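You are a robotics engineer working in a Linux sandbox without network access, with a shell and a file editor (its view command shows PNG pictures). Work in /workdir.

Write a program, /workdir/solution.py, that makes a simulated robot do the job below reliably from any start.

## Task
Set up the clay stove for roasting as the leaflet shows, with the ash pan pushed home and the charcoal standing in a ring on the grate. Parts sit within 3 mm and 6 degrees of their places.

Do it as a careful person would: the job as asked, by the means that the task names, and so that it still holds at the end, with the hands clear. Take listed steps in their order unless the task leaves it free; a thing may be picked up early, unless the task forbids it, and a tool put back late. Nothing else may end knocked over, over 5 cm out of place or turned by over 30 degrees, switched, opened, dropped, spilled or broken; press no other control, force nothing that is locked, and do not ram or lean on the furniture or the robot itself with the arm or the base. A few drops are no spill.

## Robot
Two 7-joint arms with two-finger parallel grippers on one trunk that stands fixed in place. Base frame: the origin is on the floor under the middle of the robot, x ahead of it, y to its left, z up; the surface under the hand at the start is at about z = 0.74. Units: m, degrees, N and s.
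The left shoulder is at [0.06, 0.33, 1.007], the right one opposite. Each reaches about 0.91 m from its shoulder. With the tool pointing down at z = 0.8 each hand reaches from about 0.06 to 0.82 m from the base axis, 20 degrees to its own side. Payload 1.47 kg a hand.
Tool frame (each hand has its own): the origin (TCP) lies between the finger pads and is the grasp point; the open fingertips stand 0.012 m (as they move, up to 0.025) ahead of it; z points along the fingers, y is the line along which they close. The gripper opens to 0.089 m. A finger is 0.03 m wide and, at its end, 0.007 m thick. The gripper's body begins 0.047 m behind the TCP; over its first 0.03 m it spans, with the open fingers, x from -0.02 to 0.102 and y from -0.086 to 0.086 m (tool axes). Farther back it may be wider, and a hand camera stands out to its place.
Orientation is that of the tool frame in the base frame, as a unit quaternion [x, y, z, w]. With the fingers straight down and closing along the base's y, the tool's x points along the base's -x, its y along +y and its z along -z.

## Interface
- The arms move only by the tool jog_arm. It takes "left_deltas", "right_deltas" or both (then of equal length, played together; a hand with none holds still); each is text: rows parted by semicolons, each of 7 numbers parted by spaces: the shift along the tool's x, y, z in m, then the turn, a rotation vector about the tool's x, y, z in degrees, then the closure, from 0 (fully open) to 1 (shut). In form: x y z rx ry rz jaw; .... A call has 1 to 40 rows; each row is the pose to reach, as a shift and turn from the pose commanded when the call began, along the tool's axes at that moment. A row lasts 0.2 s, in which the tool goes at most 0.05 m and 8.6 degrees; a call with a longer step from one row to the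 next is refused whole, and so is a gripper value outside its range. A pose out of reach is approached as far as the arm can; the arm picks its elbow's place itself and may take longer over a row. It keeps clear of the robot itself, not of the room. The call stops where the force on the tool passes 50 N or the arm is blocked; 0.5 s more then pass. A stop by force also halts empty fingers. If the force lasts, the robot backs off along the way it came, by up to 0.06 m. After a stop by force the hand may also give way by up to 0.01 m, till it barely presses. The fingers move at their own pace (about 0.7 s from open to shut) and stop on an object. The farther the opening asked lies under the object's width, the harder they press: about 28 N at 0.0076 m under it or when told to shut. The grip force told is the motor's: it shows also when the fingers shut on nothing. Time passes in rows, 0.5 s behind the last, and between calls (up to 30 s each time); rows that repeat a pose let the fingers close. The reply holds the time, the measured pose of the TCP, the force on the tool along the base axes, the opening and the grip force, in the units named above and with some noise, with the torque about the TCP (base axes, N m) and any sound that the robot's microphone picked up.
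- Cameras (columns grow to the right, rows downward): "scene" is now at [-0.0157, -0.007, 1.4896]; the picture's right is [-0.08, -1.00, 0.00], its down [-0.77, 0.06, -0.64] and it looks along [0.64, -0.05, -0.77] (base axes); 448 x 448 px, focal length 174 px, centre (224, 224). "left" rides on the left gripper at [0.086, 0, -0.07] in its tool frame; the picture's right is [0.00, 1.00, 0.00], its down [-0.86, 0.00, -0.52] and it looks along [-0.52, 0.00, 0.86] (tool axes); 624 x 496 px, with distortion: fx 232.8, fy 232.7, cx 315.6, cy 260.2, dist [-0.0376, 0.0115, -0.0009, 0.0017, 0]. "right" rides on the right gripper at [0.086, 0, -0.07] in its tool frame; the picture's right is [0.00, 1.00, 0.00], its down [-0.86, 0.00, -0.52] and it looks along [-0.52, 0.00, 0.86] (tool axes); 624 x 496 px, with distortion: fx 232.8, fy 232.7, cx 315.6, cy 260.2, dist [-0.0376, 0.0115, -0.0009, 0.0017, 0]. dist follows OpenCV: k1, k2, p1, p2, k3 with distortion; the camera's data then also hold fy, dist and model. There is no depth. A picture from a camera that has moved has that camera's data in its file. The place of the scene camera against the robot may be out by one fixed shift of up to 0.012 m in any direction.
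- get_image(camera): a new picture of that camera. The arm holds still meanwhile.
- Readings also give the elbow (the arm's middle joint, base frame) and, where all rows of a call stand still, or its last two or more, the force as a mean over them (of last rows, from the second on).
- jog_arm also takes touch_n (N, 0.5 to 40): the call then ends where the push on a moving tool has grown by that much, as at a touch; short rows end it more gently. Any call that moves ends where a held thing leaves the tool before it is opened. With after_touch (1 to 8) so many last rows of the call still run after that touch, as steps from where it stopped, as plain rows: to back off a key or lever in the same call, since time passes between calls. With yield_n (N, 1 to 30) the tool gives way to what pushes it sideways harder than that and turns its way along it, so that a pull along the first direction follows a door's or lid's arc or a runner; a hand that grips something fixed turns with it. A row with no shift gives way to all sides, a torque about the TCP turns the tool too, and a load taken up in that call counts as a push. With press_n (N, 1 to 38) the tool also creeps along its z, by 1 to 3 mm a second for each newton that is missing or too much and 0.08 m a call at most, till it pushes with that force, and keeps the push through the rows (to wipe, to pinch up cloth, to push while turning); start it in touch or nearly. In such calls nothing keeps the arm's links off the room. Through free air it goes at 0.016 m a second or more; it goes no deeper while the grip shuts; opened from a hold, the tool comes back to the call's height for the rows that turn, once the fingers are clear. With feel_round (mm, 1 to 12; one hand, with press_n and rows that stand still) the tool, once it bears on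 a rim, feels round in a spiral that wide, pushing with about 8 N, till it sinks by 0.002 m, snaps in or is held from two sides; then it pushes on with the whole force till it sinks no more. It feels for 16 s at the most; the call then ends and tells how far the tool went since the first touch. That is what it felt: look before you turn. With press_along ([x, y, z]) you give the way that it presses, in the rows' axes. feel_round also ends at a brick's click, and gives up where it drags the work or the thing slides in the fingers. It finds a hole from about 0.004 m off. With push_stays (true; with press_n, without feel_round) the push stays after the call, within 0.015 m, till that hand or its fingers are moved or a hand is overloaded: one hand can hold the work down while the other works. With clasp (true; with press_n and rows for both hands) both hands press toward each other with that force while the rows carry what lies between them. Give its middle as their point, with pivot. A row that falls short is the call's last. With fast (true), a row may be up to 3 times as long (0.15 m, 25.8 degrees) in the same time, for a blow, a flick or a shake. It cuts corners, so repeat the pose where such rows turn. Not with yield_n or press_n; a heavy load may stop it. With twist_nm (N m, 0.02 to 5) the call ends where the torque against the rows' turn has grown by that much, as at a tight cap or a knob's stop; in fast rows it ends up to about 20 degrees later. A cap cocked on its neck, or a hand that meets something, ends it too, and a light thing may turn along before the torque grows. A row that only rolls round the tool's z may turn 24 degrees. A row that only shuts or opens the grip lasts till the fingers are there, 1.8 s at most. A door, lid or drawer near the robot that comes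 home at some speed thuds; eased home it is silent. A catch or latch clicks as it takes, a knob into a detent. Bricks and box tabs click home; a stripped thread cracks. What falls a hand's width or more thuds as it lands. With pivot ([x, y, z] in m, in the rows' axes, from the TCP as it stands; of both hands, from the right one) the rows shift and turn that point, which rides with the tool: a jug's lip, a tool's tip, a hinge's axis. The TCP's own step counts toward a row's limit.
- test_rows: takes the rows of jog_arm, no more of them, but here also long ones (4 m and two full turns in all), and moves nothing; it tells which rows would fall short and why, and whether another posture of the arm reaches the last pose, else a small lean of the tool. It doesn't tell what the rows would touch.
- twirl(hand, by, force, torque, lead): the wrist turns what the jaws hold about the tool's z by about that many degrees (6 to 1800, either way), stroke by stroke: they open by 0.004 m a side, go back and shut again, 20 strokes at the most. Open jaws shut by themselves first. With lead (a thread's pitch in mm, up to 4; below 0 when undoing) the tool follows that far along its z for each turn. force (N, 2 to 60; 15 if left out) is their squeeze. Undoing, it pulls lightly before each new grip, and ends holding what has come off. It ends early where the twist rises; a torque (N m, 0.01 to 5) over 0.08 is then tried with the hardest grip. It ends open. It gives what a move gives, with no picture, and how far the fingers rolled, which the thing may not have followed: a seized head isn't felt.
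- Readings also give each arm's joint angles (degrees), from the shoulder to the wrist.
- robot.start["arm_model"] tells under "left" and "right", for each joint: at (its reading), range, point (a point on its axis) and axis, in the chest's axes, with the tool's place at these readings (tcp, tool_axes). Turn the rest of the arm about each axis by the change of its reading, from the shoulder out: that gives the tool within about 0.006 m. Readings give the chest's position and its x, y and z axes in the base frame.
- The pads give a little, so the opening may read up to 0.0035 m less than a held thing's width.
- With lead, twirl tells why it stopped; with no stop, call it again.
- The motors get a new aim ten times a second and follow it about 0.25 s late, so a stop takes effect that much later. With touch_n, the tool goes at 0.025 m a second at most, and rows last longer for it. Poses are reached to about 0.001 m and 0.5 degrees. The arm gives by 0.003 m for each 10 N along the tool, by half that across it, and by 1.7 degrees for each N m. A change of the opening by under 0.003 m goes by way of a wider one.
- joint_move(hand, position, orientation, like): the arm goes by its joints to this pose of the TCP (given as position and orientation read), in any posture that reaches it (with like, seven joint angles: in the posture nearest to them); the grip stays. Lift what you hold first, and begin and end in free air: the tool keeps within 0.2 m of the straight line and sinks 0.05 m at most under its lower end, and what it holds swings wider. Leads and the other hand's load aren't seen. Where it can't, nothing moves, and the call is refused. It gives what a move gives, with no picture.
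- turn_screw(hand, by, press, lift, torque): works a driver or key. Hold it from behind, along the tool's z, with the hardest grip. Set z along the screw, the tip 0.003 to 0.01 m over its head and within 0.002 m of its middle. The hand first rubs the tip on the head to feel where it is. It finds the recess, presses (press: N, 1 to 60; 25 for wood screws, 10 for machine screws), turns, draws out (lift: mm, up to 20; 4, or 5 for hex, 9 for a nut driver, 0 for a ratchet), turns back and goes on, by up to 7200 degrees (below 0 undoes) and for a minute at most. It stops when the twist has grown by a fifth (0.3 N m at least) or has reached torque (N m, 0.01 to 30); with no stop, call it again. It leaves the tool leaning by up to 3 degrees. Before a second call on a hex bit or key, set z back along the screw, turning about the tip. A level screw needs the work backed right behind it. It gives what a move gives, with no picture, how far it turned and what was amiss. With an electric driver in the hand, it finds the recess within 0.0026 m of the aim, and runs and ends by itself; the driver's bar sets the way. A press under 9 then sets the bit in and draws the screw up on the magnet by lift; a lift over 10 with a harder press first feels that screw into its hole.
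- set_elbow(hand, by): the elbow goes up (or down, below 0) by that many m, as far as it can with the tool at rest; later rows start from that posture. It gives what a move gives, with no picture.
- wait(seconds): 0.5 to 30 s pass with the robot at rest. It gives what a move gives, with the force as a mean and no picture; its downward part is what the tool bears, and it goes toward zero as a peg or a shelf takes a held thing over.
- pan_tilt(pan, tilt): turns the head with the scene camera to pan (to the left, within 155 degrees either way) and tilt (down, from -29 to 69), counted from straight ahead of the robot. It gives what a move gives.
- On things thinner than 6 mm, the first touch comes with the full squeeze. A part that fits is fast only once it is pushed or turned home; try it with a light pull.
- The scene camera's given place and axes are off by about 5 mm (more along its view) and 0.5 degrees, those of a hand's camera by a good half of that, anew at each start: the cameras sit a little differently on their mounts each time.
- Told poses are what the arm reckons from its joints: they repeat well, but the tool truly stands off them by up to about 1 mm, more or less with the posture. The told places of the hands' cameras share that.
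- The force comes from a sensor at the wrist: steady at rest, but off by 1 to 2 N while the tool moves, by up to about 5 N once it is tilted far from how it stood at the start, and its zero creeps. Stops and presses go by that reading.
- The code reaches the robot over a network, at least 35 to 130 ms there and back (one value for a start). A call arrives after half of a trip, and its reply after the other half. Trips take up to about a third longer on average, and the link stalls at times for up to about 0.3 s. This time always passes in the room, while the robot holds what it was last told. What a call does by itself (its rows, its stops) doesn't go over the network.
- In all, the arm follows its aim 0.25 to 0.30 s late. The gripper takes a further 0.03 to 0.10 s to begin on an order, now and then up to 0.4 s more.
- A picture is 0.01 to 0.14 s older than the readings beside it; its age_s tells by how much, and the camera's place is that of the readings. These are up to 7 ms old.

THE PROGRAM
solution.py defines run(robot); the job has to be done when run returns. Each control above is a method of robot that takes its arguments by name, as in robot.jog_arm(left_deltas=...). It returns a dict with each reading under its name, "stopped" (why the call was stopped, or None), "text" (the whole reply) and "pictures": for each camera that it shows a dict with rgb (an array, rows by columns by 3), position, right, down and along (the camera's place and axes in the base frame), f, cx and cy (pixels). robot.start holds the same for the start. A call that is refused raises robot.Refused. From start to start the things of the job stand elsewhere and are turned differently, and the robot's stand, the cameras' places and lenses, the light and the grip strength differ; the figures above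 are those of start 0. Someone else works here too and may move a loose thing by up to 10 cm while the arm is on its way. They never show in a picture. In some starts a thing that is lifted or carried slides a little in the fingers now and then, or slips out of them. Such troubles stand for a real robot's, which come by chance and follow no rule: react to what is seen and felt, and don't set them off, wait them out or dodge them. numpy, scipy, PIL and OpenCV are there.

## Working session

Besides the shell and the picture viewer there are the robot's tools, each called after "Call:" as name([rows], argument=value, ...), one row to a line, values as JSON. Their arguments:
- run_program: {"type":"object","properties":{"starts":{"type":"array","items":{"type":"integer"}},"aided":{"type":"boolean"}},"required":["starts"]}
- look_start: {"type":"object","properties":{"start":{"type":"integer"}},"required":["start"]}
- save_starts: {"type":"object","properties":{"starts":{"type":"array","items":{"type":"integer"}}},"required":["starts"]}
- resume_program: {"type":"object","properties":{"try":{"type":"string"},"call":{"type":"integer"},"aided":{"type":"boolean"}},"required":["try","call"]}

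Start 0 reads:
time_s: 0.0
left_position: [0.3649, 0.1429, 1.104]
left_orientation: [0.0, 1.0, 0.0, 0.0]
left_wrist_force: [0.0, 0.0, 0.0]
left_moment: [0.0, 0.0, 0.0]
left_width: 0.0887
left_finger_force: 0.1
left_joint angles: [47.8, -23.5, -12.5, 116.8, -5.0, 86.3, -143.4]
left_elbow: [0.0209, 0.3891, 1.2959]
right_position: [0.365, -0.1412, 1.1345]
right_orientation: [0.0, 1.0, 0.0, -0.001]
right_wrist_force: [0.0, 0.0, 0.0]
right_moment: [0.0, 0.0, 0.0]
right_width: 0.0887
right_finger_force: 0.0
right_joint angles: [61.5, -23.7, -22.2, 110.5, -8.7, 91.7, -139.3]
right_elbow: [0.043, -0.4039, 1.295]
chest position: [-0.0, -0.0001, 1.007]
chest axes: [[1.0, 0.0004, 0.0], [-0.0004, 1.0, 0.0], [0.0, 0.0, 1.0]]
head pan, tilt: [-4.6, 50.4]
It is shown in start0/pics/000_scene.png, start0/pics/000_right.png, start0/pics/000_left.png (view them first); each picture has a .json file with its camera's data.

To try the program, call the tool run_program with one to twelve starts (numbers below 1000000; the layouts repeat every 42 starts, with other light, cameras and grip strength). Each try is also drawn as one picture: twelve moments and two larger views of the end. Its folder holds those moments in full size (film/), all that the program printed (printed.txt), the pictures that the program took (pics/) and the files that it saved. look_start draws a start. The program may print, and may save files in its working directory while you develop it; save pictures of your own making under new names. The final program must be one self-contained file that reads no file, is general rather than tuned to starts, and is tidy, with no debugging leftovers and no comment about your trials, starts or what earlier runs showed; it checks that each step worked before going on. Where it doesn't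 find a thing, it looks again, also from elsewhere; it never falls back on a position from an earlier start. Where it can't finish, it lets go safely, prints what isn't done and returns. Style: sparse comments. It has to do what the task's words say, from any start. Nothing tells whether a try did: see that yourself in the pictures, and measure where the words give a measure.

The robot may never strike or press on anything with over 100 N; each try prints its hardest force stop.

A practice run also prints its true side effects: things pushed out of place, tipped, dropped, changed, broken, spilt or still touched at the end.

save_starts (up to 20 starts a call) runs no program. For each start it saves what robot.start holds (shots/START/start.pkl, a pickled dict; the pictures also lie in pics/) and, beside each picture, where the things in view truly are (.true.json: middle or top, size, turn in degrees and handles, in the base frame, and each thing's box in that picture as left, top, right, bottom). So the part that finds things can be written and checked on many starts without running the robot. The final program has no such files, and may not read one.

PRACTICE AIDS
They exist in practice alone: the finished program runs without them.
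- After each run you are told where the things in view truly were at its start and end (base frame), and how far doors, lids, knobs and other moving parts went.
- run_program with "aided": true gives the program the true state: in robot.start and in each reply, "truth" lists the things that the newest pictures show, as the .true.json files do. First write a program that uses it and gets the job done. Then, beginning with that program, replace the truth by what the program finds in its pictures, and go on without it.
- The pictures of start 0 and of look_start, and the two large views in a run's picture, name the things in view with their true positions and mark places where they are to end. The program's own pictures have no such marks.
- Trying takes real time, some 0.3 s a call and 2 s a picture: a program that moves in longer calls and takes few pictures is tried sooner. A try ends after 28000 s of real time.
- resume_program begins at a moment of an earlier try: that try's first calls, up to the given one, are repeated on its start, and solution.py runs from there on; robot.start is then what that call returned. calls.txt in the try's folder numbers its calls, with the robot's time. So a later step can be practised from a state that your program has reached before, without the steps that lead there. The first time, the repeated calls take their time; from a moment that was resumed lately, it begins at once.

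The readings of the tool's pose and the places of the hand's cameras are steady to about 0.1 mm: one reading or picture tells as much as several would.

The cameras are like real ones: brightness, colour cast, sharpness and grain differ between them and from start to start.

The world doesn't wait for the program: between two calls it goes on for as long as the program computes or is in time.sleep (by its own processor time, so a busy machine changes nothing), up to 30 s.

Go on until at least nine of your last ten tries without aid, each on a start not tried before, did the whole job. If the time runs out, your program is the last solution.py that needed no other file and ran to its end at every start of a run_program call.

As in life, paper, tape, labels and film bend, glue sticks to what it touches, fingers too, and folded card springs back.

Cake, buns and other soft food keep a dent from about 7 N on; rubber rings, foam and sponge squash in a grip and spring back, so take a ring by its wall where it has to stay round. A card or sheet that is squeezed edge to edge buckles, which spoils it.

```bash
cd /workdir; ls -laR . | head -50; cat start0/pics/*.json; nproc; free -g; python3 -V
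```

```text
.:
total 16
drwxr-xr-x  4 agent agent 4096 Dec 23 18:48 .
drwxr-xr-x 22 root  root  4096 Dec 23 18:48 ..
drwxr-xr-x  2 agent agent 4096 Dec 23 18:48 pics
drwxr-xr-x  3 agent agent 4096 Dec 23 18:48 start0

./pics:
total 8
drwxr-xr-x 2 agent agent 4096 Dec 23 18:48 .
drwxr-xr-x 4 agent agent 4096 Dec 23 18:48 ..

./start0:
total 12
drwxr-xr-x 3 agent agent 4096 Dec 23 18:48 .
drwxr-xr-x 4 agent agent 4096 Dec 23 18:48 ..
drwxr-xr-x 2 agent agent 4096 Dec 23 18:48 pics

./start0/pics:
total 1116
drwxr-xr-x 2 agent agent   4096 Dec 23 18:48 .
drwxr-xr-x 3 agent agent   4096 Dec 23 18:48 ..
-rw-r--r-- 1 agent agent    274 Jan  1  1970 000_left.json
-rw-r--r-- 1 agent agent 417636 Jan  1  1970 000_left.png
-rw-r--r-- 1 agent agent    273 Jan  1  1970 000_right.json
-rw-r--r-- 1 agent agent 366816 Jan  1  1970 000_right.png
-rw-r--r-- 1 agent agent    200 Jan  1  1970 000_scene.json
-rw-r--r-- 1 agent agent 332454 Jan  1  1970 000_scene.png
{"position": [0.2784, 0.1426, 1.1729], "right": [-0.0013, 1.0, 0.0003], "down": [0.8557, 0.0009, 0.5175], "along": [0.5175, 0.0009, -0.8557], "f": 232.8, "cx": 315.6, "cy": 260.2, "fy": 232.7, "dist": [-0.0376, 0.0115, -0.0009, 0.0017, 0], "model": "radial", "age_s": 0.038}{"position": [0.2788, -0.1414, 1.2033], "right": [-0.0002, 1.0, -0.0002], "down": [0.8567, 0.0003, 0.5159], "along": [0.5159, 0.0, -0.8567], "f": 232.8, "cx": 315.6, "cy": 260.2, "fy": 232.7, "dist": [-0.0376, 0.0115, -0.0009, 0.0017, 0], "model": "radial", "age_s": 0.048}{"position": [-0.0157, -0.007, 1.4896], "right": [-0.0805, -0.9968, 0.0], "down": [-0.7682, 0.0621, -0.6372], "along": [0.6351, -0.0513, -0.7707], "f": 174.0, "cx": 224.0, "cy": 224.0, "age_s": 0.031}2
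               total        used        free      shared  buff/cache   available
Mem:               3           0           3           0           0           3
Swap:              0           0           0
Python 3.13.15
```

View /workdir/start0/pics/000_scene.png

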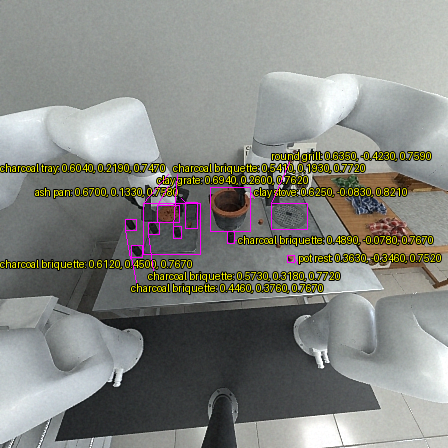

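View /workdir/start0/pics/000_right.png

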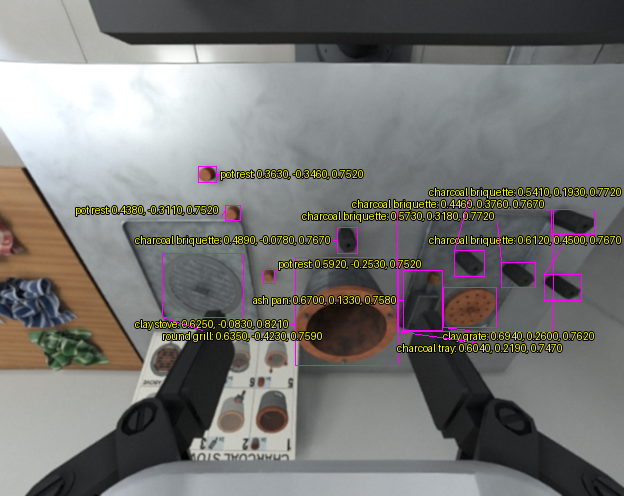

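View /workdir/start0/pics/000_left.png

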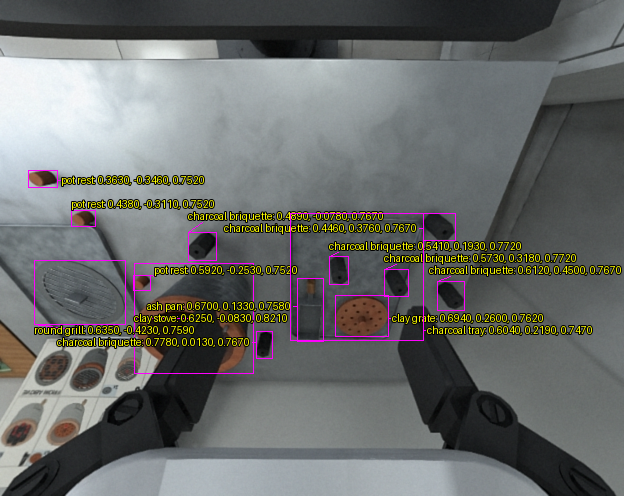

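Call:
save_starts(starts=[0,1,2,3,4,5,6,7,8,9,10,11,12,13,14,15,16,17,18,19])

```text
shots/0: start.pkl, pics/000_scene.true.json, pics/000_right.true.json, pics/000_left.true.json
shots/1: start.pkl, pics/000_scene.true.json, pics/000_right.true.json, pics/000_left.true.json
shots/2: start.pkl, pics/000_scene.true.json, pics/000_right.true.json, pics/000_left.true.json
shots/3: start.pkl, pics/000_scene.true.json, pics/000_right.true.json, pics/000_left.true.json
shots/4: start.pkl, pics/000_scene.true.json, pics/000_right.true.json, pics/000_left.true.json
shots/5: start.pkl, pics/000_scene.true.json, pics/000_right.true.json, pics/000_left.true.json
shots/6: start.pkl, pics/000_scene.true.json, pics/000_right.true.json, pics/000_left.true.json
shots/7: start.pkl, pics/000_scene.true.json, pics/000_right.true.json, pics/000_left.true.json
shots/8: start.pkl, pics/000_scene.true.json, pics/000_right.true.json, pics/000_left.true.json
shots/9: start.pkl, pics/000_scene.true.json, pics/000_right.true.json, pics/000_left.true.json
shots/10: start.pkl, pics/000_scene.true.json, pics/000_right.true.json, pics/000_left.true.json
shots/11: start.pkl, pics/000_scene.true.json, pics/000_right.true.json, pics/000_left.true.json
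shots/12: start.pkl, pics/000_scene.true.json, pics/000_right.true.json, pics/000_left.true.json
shots/13: start.pkl, pics/000_scene.true.json, pics/000_right.true.json, pics/000_left.true.json
shots/14: start.pkl, pics/000_scene.true.json, pics/000_right.true.json, pics/000_left.true.json
shots/15: start.pkl, pics/000_scene.true.json, pics/000_right.true.json, pics/000_left.true.json
shots/16: start.pkl, pics/000_scene.true.json, pics/000_right.true.json, pics/000_left.true.json
shots/17: start.pkl, pics/000_scene.true.json, pics/000_right.true.json, pics/000_left.true.json
shots/18: start.pkl, pics/000_scene.true.json, pics/000_right.true.json, pics/000_left.true.json
shots/19: start.pkl, pics/000_scene.true.json, pics/000_right.true.json, pics/000_left.true.json
```

Call:
look_start(start=1)

```text
time_s: 0.0
left_position: [0.4452, 0.1277, 1.0595]
left_orientation: [-0.001, 1.0, 0.0, 0.0]
left_wrist_force: [0.0, 0.0, 0.0]
left_moment: [0.0, 0.0, 0.0]
left_width: 0.0889
left_finger_force: 0.1
left_joint angles: [53.2, -9.5, -23.3, 111.1, -3.8, 77.6, -149.0]
left_elbow: [0.0759, 0.3432, 1.3039]
right_position: [0.3545, -0.1659, 1.1379]
right_orientation: [0.0, 1.0, -0.001, 0.0]
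right_wrist_force: [0.0, 0.0, 0.0]
right_moment: [0.0, 0.0, 0.0]
right_width: 0.0889
right_finger_force: 0.1
right_joint angles: [65.1, -29.0, -25.0, 112.8, -11.9, 93.8, -137.9]
right_elbow: [0.0381, -0.4311, 1.286]
chest position: [-0.0001, 0.0003, 1.0071]
chest axes: [[1.0, 0.0, 0.0], [0.0, 1.0, 0.0], [0.0, 0.0, 1.0]]
head pan, tilt: [-6.6, 49.1]
pictures: runs/002_start1/pics/000_scene.png, runs/002_start1/pics/000_right.png, runs/002_start1/pics/000_left.png
```

```bash
cd /workdir; ls shots/0 shots/0/pics; python3 - <<'E'
import json,pickle
for c in ['scene','left','right']:
    print(c)
    d=json.load(open(f'shots/0/pics/000_{c}.true.json'))
    if isinstance(d,dict): 
        for k,v in d.items(): print(k,v)
    else:
        for x in d: print(x)
s=pickle.load(open('shots/0/start.pkl','rb'))
for k,v in s.items():
    if k!='pictures': print(k,':',v)
for k,v in s['pictures'].items(): print(k,{a:(b if a!='rgb' else b.shape) for a,b in v.items()})
E
```

```text
shots/0:
pics
start.pkl

shots/0/pics:
000_left.json
000_left.png
000_left.true.json
000_right.json
000_right.png
000_right.true.json
000_scene.json
000_scene.png
000_scene.true.json
scene
time_s 0.0
things [{'name': 'clay stove', 'centre': [0.625, -0.083, 0.821], 'size': [0.198, 0.198, 0.162], 'yaw': -90.0, 'tilt': 0, 'foot_top_z': [0.74, 0.902], 'box': [210, 187, 250, 231]}, {'name': 'ash pan', 'centre': [0.67, 0.133, 0.758], 'size': [0.056, 0.178, 0.026], 'yaw': -93.0, 'tilt': 0, 'foot_top_z': [0.745, 0.771], 'box': [185, 202, 197, 228]}, {'name': 'clay grate', 'centre': [0.694, 0.26, 0.762], 'size': [0.128, 0.128, 0.034], 'yaw': -93.0, 'tilt': 0, 'foot_top_z': [0.745, 0.779], 'box': [157, 205, 179, 222]}, {'name': 'charcoal briquette', 'centre': [0.612, 0.45, 0.767], 'size': [0.031, 0.036, 0.055], 'yaw':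 40.0, 'tilt': 0, 'foot_top_z': [0.74, 0.795], 'box': [125, 219, 136, 230]}, {'name': 'charcoal briquette', 'centre': [0.573, 0.318, 0.772], 'size': [0.031, 0.036, 0.055], 'yaw': 68.0, 'tilt': 0, 'foot_top_z': [0.745, 0.8], 'box': [148, 222, 159, 234]}, {'name': 'charcoal briquette', 'centre': [0.778, 0.013, 0.767], 'size': [0.031, 0.036, 0.055], 'yaw': -94.0, 'tilt': 0, 'foot_top_z': [0.74, 0.795]}, {'name': 'charcoal briquette', 'centre': [0.446, 0.376, 0.767], 'size': [0.031, 0.036, 0.055], 'yaw': -178.0, 'tilt': 0, 'foot_top_z': [0.74, 0.795], 'box': [131, 245, 142, 257]}, {'name': 'charcoal briquette', 'centre': [0.541, 0.193, 0.772], 'size': [0.031, 0.036, 0.055], 'yaw': 104.0, 'tilt': 0, 'foot_top_z': [0.745, 0.8], 'box': [173, 226, 181, 238]}, {'name': 'charcoal briquette', 'centre': [0.489, -0.078, 0.767], 'size': [0.031, 0.036, 0.055], 'yaw': -168.0, 'tilt': 0, 'foot_top_z': [0.74, 0.795], 'box': [227, 231, 234, 243]}, {'name': 'pot rest', 'centre': [0.363, -0.346, 0.752], 'size': [0.025, 0.025, 0.024], 'yaw': 41.0, 'tilt': 0, 'foot_top_z': [0.74, 0.764], 'box': [287, 255, 294, 262]}, {'name': 'pot rest', 'centre': [0.592, -0.253, 0.752], 'size': [0.025, 0.025, 0.024], 'yaw': -171.0, 'tilt': 0, 'foot_top_z': [0.74, 0.764]}, {'name': 'pot rest', 'centre': [0.438, -0.311, 0.752], 'size': [0.025, 0.025, 0.024], 'yaw': -159.0, 'tilt': 0, 'foot_top_z': [0.74, 0.764]}, {'name': 'round grill', 'centre': [0.635, -0.423, 0.759], 'size': [0.196, 0.196, 0.028], 'yaw': 63.0, 'tilt': 0, 'foot_top_z': [0.745, 0.773], 'box': [271, 203, 307, 229]}, {'name': 'charcoal tray', 'centre': [0.604, 0.219, 0.747], 'size': [0.26, 0.34, 0.014], 'yaw': -93.0, 'tilt': 0, 'foot_top_z': [0.74, 0.754], 'box': [143, 203, 200, 254]}]
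left
time_s 0.0
things [{'name': 'clay stove', 'centre': [0.625, -0.083, 0.821], 'size': [0.198, 0.198, 0.162], 'yaw': -90.0, 'tilt': 0, 'foot_top_z': [0.74, 0.902], 'box': [134, 263, 253, 373]}, {'name': 'ash pan', 'centre': [0.67, 0.133, 0.758], 'size': [0.056, 0.178, 0.026], 'yaw': -93.0, 'tilt': 0, 'foot_top_z': [0.745, 0.771], 'box': [297, 278, 323, 341]}, {'name': 'clay grate', 'centre': [0.694, 0.26, 0.762], 'size': [0.128, 0.128, 0.034], 'yaw': -93.0, 'tilt': 0, 'foot_top_z': [0.745, 0.779], 'box': [335, 295, 388, 336]}, {'name': 'charcoal briquette', 'centre': [0.612, 0.45, 0.767], 'size': [0.031, 0.036, 0.055], 'yaw': 40.0, 'tilt': 0, 'foot_top_z': [0.74, 0.795], 'box': [437, 281, 464, 310]}, {'name': 'charcoal briquette', 'centre': [0.573, 0.318, 0.772], 'size': [0.031, 0.036, 0.055], 'yaw': 68.0, 'tilt': 0, 'foot_top_z': [0.745, 0.8], 'box': [384, 269, 408, 296]}, {'name': 'charcoal briquette', 'centre': [0.778, 0.013, 0.767], 'size': [0.031, 0.036, 0.055], 'yaw': -94.0, 'tilt': 0, 'foot_top_z': [0.74, 0.795], 'box': [256, 331, 272, 358]}, {'name': 'charcoal briquette', 'centre': [0.446, 0.376, 0.767], 'size': [0.031, 0.036, 0.055], 'yaw': -178.0, 'tilt': 0, 'foot_top_z': [0.74, 0.795], 'box': [423, 213, 455, 240]}, {'name': 'charcoal briquette', 'centre': [0.541, 0.193, 0.772], 'size': [0.031, 0.036, 0.055], 'yaw': 104.0, 'tilt': 0, 'foot_top_z': [0.745, 0.8], 'box': [329, 256, 348, 284]}, {'name': 'charcoal briquette', 'centre': [0.489, -0.078, 0.767], 'size': [0.031, 0.036, 0.055], 'yaw': -168.0, 'tilt': 0, 'foot_top_z': [0.74, 0.795], 'box': [188, 232, 216, 260]}, {'name': 'pot rest', 'centre': [0.363, -0.346, 0.752], 'size': [0.025, 0.025, 0.024], 'yaw': 41.0, 'tilt': 0, 'foot_top_z': [0.74, 0.764], 'box': [28, 170, 57, 187]}, {'name': 'pot rest', 'centre':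 [0.592, -0.253, 0.752], 'size': [0.025, 0.025, 0.024], 'yaw': -171.0, 'tilt': 0, 'foot_top_z': [0.74, 0.764], 'box': [133, 275, 150, 290]}, {'name': 'pot rest', 'centre': [0.438, -0.311, 0.752], 'size': [0.025, 0.025, 0.024], 'yaw': -159.0, 'tilt': 0, 'foot_top_z': [0.74, 0.764], 'box': [71, 210, 95, 226]}, {'name': 'round grill', 'centre': [0.635, -0.423, 0.759], 'size': [0.196, 0.196, 0.028], 'yaw': 63.0, 'tilt': 0, 'foot_top_z': [0.745, 0.773], 'box': [34, 260, 125, 324]}, {'name': 'charcoal tray', 'centre': [0.604, 0.219, 0.747], 'size': [0.26, 0.34, 0.014], 'yaw': -93.0, 'tilt': 0, 'foot_top_z': [0.74, 0.754], 'box': [290, 213, 423, 340]}]
right
time_s 0.0
things [{'name': 'clay stove', 'centre': [0.625, -0.083, 0.821], 'size': [0.198, 0.198, 0.162], 'yaw': -90.0, 'tilt': 0, 'foot_top_z': [0.74, 0.902], 'box': [295, 257, 398, 365]}, {'name': 'ash pan', 'centre': [0.67, 0.133, 0.758], 'size': [0.056, 0.178, 0.026], 'yaw': -93.0, 'tilt': 0, 'foot_top_z': [0.745, 0.771], 'box': [403, 270, 442, 330]}, {'name': 'clay grate', 'centre': [0.694, 0.26, 0.762], 'size': [0.128, 0.128, 0.034], 'yaw': -93.0, 'tilt': 0, 'foot_top_z': [0.745, 0.779], 'box': [443, 287, 496, 327]}, {'name': 'charcoal briquette', 'centre': [0.612, 0.45, 0.767], 'size': [0.031, 0.036, 0.055], 'yaw': 40.0, 'tilt': 0, 'foot_top_z': [0.74, 0.795], 'box': [544, 274, 581, 300]}, {'name': 'charcoal briquette', 'centre': [0.573, 0.318, 0.772], 'size': [0.031, 0.036, 0.055], 'yaw': 68.0, 'tilt': 0, 'foot_top_z': [0.745, 0.8], 'box': [501, 262, 535, 287]}, {'name': 'charcoal briquette', 'centre': [0.778, 0.013, 0.767], 'size': [0.031, 0.036, 0.055], 'yaw': -94.0, 'tilt': 0, 'foot_top_z': [0.74, 0.795]}, {'name': 'charcoal briquette', 'centre': [0.446, 0.376, 0.767], 'size': [0.031, 0.036, 0.055], 'yaw': -178.0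, 'tilt': 0, 'foot_top_z': [0.74, 0.795], 'box': [551, 209, 594, 234]}, {'name': 'charcoal briquette', 'centre': [0.541, 0.193, 0.772], 'size': [0.031, 0.036, 0.055], 'yaw': 104.0, 'tilt': 0, 'foot_top_z': [0.745, 0.8], 'box': [454, 250, 484, 276]}, {'name': 'charcoal briquette', 'centre': [0.489, -0.078, 0.767], 'size': [0.031, 0.036, 0.055], 'yaw': -168.0, 'tilt': 0, 'foot_top_z': [0.74, 0.795], 'box': [337, 227, 357, 253]}, {'name': 'pot rest', 'centre': [0.363, -0.346, 0.752], 'size': [0.025, 0.025, 0.024], 'yaw': 41.0, 'tilt': 0, 'foot_top_z': [0.74, 0.764], 'box': [198, 166, 216, 182]}, {'name': 'pot rest', 'centre': [0.592, -0.253, 0.752], 'size': [0.025, 0.025, 0.024], 'yaw': -171.0, 'tilt': 0, 'foot_top_z': [0.74, 0.764], 'box': [263, 269, 274, 283]}, {'name': 'pot rest', 'centre': [0.438, -0.311, 0.752], 'size': [0.025, 0.025, 0.024], 'yaw': -159.0, 'tilt': 0, 'foot_top_z': [0.74, 0.764], 'box': [225, 205, 240, 220]}, {'name': 'round grill', 'centre': [0.635, -0.423, 0.759], 'size': [0.196, 0.196, 0.028], 'yaw': 63.0, 'tilt': 0, 'foot_top_z': [0.745, 0.773], 'box': [162, 253, 243, 317]}, {'name': 'charcoal tray', 'centre': [0.604, 0.219, 0.747], 'size': [0.26, 0.34, 0.014], 'yaw': -93.0, 'tilt': 0, 'foot_top_z': [0.74, 0.754], 'box': [397, 209, 553, 331]}]
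stopped : None
text : time_s: 0.0
left_position: [0.3649, 0.1429, 1.104]
left_orientation: [0.0, 1.0, 0.0, 0.0]
left_wrist_force: [0.0, 0.0, 0.0]
left_moment: [0.0, 0.0, 0.0]
left_width: 0.0887
left_finger_force: 0.1
left_joint angles: [47.8, -23.5, -12.5, 116.8, -5.0, 86.3, -143.4]
left_elbow: [0.0209, 0.3891, 1.2959]
right_position: [0.365, -0.1412, 1.1345]
right_orientation: [0.0, 1.0, 0.0, -0.001]
right_wrist_force: [0.0, 0.0, 0.0]
right_moment: [0.0, 0.0, 0.0]
right_width: 0.0887
right_finger_force: 0.0
right_joint angles: [61.5, -23.7, -22.2, 110.5, -8.7, 91.7, -139.3]
right_elbow: [0.043, -0.4039, 1.295]
chest position: [-0.0, -0.0001, 1.007]
chest axes: [[1.0, 0.0004, 0.0], [-0.0004, 1.0, 0.0], [0.0, 0.0, 1.0]]
head pan, tilt: [-4.6, 50.4]
time_s : 0.0
left_position : [0.3649, 0.1429, 1.104]
left_orientation : [0.0, 1.0, 0.0, 0.0]
left_wrist_force : [0.0, 0.0, 0.0]
left_moment : [0.0, 0.0, 0.0]
left_width : 0.0887
left_finger_force : 0.1
left_joint angles : [47.8, -23.5, -12.5, 116.8, -5.0, 86.3, -143.4]
left_elbow : [0.0209, 0.3891, 1.2959]
right_position : [0.365, -0.1412, 1.1345]
right_orientation : [0.0, 1.0, 0.0, -0.001]
right_wrist_force : [0.0, 0.0, 0.0]
right_moment : [0.0, 0.0, 0.0]
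right_width : 0.0887
right_finger_force : 0.0
right_joint angles : [61.5, -23.7, -22.2, 110.5, -8.7, 91.7, -139.3]
right_elbow : [0.043, -0.4039, 1.295]
chest position : [-0.0, -0.0001, 1.007]
chest axes : [[1.0, 0.0004, 0.0], [-0.0004, 1.0, 0.0], [0.0, 0.0, 1.0]]
head pan, tilt : [-4.6, 50.4]
arm_model : {'left': {'at': [47.8, -23.49, -12.55, 116.77, -4.99, 86.25, -143.38], 'range': [[-175.0, 175.0], [-116.0, 118.0], [-175.0, 175.0], [-3.0, 181.0], [-175.0, 175.0], [-95.0, 178.0], [-175.0, 175.0]], 'point': [[0.06, 0.33, 0.0], [0.06, 0.33, 0.0], [-0.0184, 0.4165, 0.2687], [0.0216, 0.3894, 0.2891], [0.3041, 0.188, 0.3437], [0.3041, 0.188, 0.3437], [0.3651, 0.1427, 0.2467]], 'axis': [[0.0, 0.0, -1.0], [0.7408, 0.6717, 0.0], [0.2677, -0.2953, -0.9171], [0.5893, 0.8033, -0.0866], [-0.8012, 0.5948, 0.0657], [0.5961, 0.8029, 0.0003], [0.0001, -0.0004, 1.0]], 'slides': [False, False, False, False, False, False, False], 'tcp': [0.365, 0.1428, 0.0969], 'tool_axes': [[-1.0, -0.0005, 0.0001], [-0.0005, 1.0, 0.0004], [-0.0001, 0.0004, -1.0]]}, 'right': {'at': [61.49, -23.74, -22.23, 110.47, -8.69, 91.75, -139.26], 'range': [[-175.0, 175.0], [-116.0, 118.0], [-175.0, 175.0], [-3.0, 181.0], [-175.0, 175.0], [-95.0, 178.0], [-175.0, 175.0]], 'point': [[0.06, -0.33, 0.0], [0.06, -0.33, 0.0], [0.0037, -0.4336, 0.2682], [0.0424, -0.404, 0.2878], [0.3079, -0.1911, 0.3743], [0.3079, -0.1911, 0.3743], [0.3653, -0.1415, 0.2772]], 'axis': [[0.0, 0.0, 1.0], [-0.8788, 0.4772, 0.0], [-0.1921, -0.3537, 0.9154], [-0.6481, 0.7462, 0.1523], [0.7576, 0.6521, 0.029], [-0.6524, 0.7579, 0.0013], [-0.002, 0.0, -1.0]], 'slides': [False, False, False, False, False, False, False], 'tcp': [0.365, -0.1415, 0.1274], 'tool_axes': [[-1.0, 0.0003, 0.002], [0.0003, 1.0, 0.0], [-0.002, 0.0, -1.0]]}}
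scene {'position': array([-0.0157, -0.007 ,  1.4896]), 'right': array([-0.0805, -0.9968,  0.    ]), 'down': array([-0.7682,  0.0621, -0.6372]), 'along': array([ 0.6351, -0.0513, -0.7707]), 'f': 174.0, 'cx': 224.0, 'cy': 224.0, 'age_s': 0.031, 'rgb': (448, 448, 3)}
right {'position': array([ 0.2788, -0.1414,  1.2033]), 'right': array([-2.e-04,  1.e+00, -2.e-04]), 'down': array([8.567e-01, 3.000e-04, 5.159e-01]), 'along': array([ 0.5159,  0.    , -0.8567]), 'f': 232.8, 'cx': 315.6, 'cy': 260.2, 'fy': 232.7, 'dist': array([-0.0376,  0.0115, -0.0009,  0.0017,  0.    ]), 'model': 'radial', 'age_s': 0.048, 'rgb': (496, 624, 3)}
left {'position': array([0.2784, 0.1426, 1.1729]), 'right': array([-1.3e-03,  1.0e+00,  3.0e-04]), 'down': array([0.8557, 0.0009, 0.5175]), 'along': array([ 0.5175,  0.0009, -0.8557]), 'f': 232.8, 'cx': 315.6, 'cy': 260.2, 'fy': 232.7, 'dist': array([-0.0376,  0.0115, -0.0009,  0.0017,  0.    ]), 'model': 'radial', 'age_s': 0.038, 'rgb': (496, 624, 3)}
```

View /workdir/runs/002_start1/pics/000_left.png

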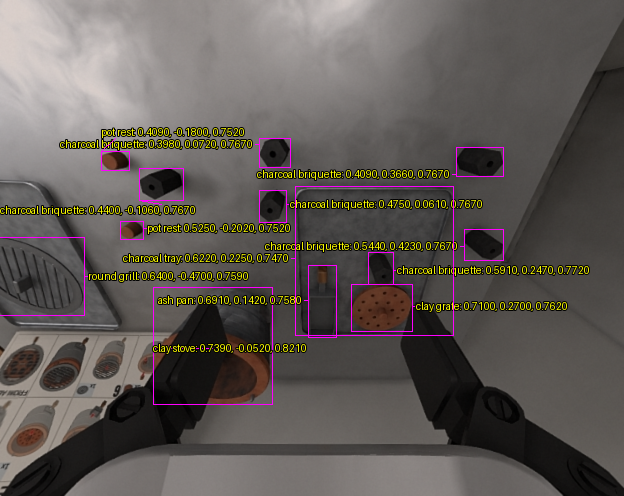

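View /workdir/runs/002_start1/pics/000_scene.png

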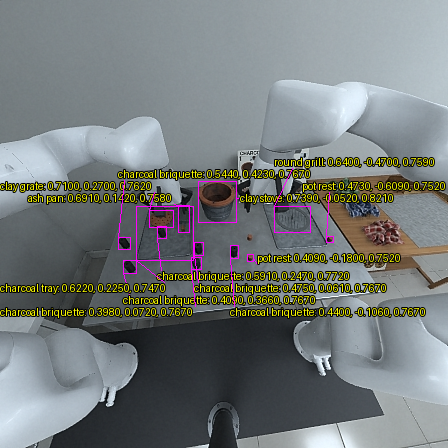

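Call:
save_starts(starts=[20,21,22,23,24,25,26,27,28,29,30,31,32,33,34,35,36,37,38,39])

```text
shots/20: start.pkl, pics/000_scene.true.json, pics/000_right.true.json, pics/000_left.true.json
shots/21: start.pkl, pics/000_scene.true.json, pics/000_right.true.json, pics/000_left.true.json
shots/22: start.pkl, pics/000_scene.true.json, pics/000_right.true.json, pics/000_left.true.json
shots/23: start.pkl, pics/000_scene.true.json, pics/000_right.true.json, pics/000_left.true.json
shots/24: start.pkl, pics/000_scene.true.json, pics/000_right.true.json, pics/000_left.true.json
shots/25: start.pkl, pics/000_scene.true.json, pics/000_right.true.json, pics/000_left.true.json
shots/26: start.pkl, pics/000_scene.true.json, pics/000_right.true.json, pics/000_left.true.json
shots/27: start.pkl, pics/000_scene.true.json, pics/000_right.true.json, pics/000_left.true.json
shots/28: start.pkl, pics/000_scene.true.json, pics/000_right.true.json, pics/000_left.true.json
shots/29: start.pkl, pics/000_scene.true.json, pics/000_right.true.json, pics/000_left.true.json
shots/30: start.pkl, pics/000_scene.true.json, pics/000_right.true.json, pics/000_left.true.json
shots/31: start.pkl, pics/000_scene.true.json, pics/000_right.true.json, pics/000_left.true.json
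shots/32: start.pkl, pics/000_scene.true.json, pics/000_right.true.json, pics/000_left.true.json
shots/33: start.pkl, pics/000_scene.true.json, pics/000_right.true.json, pics/000_left.true.json
shots/34: start.pkl, pics/000_scene.true.json, pics/000_right.true.json, pics/000_left.true.json
shots/35: start.pkl, pics/000_scene.true.json, pics/000_right.true.json, pics/000_left.true.json
shots/36: start.pkl, pics/000_scene.true.json, pics/000_right.true.json, pics/000_left.true.json
shots/37: start.pkl, pics/000_scene.true.json, pics/000_right.true.json, pics/000_left.true.json
shots/38: start.pkl, pics/000_scene.true.json, pics/000_right.true.json, pics/000_left.true.json
shots/39: start.pkl, pics/000_scene.true.json, pics/000_right.true.json, pics/000_left.true.json
```

Call:
save_starts(starts=[40,41])

```text
shots/40: start.pkl, pics/000_scene.true.json, pics/000_right.true.json, pics/000_left.true.json
shots/41: start.pkl, pics/000_scene.true.json, pics/000_right.true.json, pics/000_left.true.json
```

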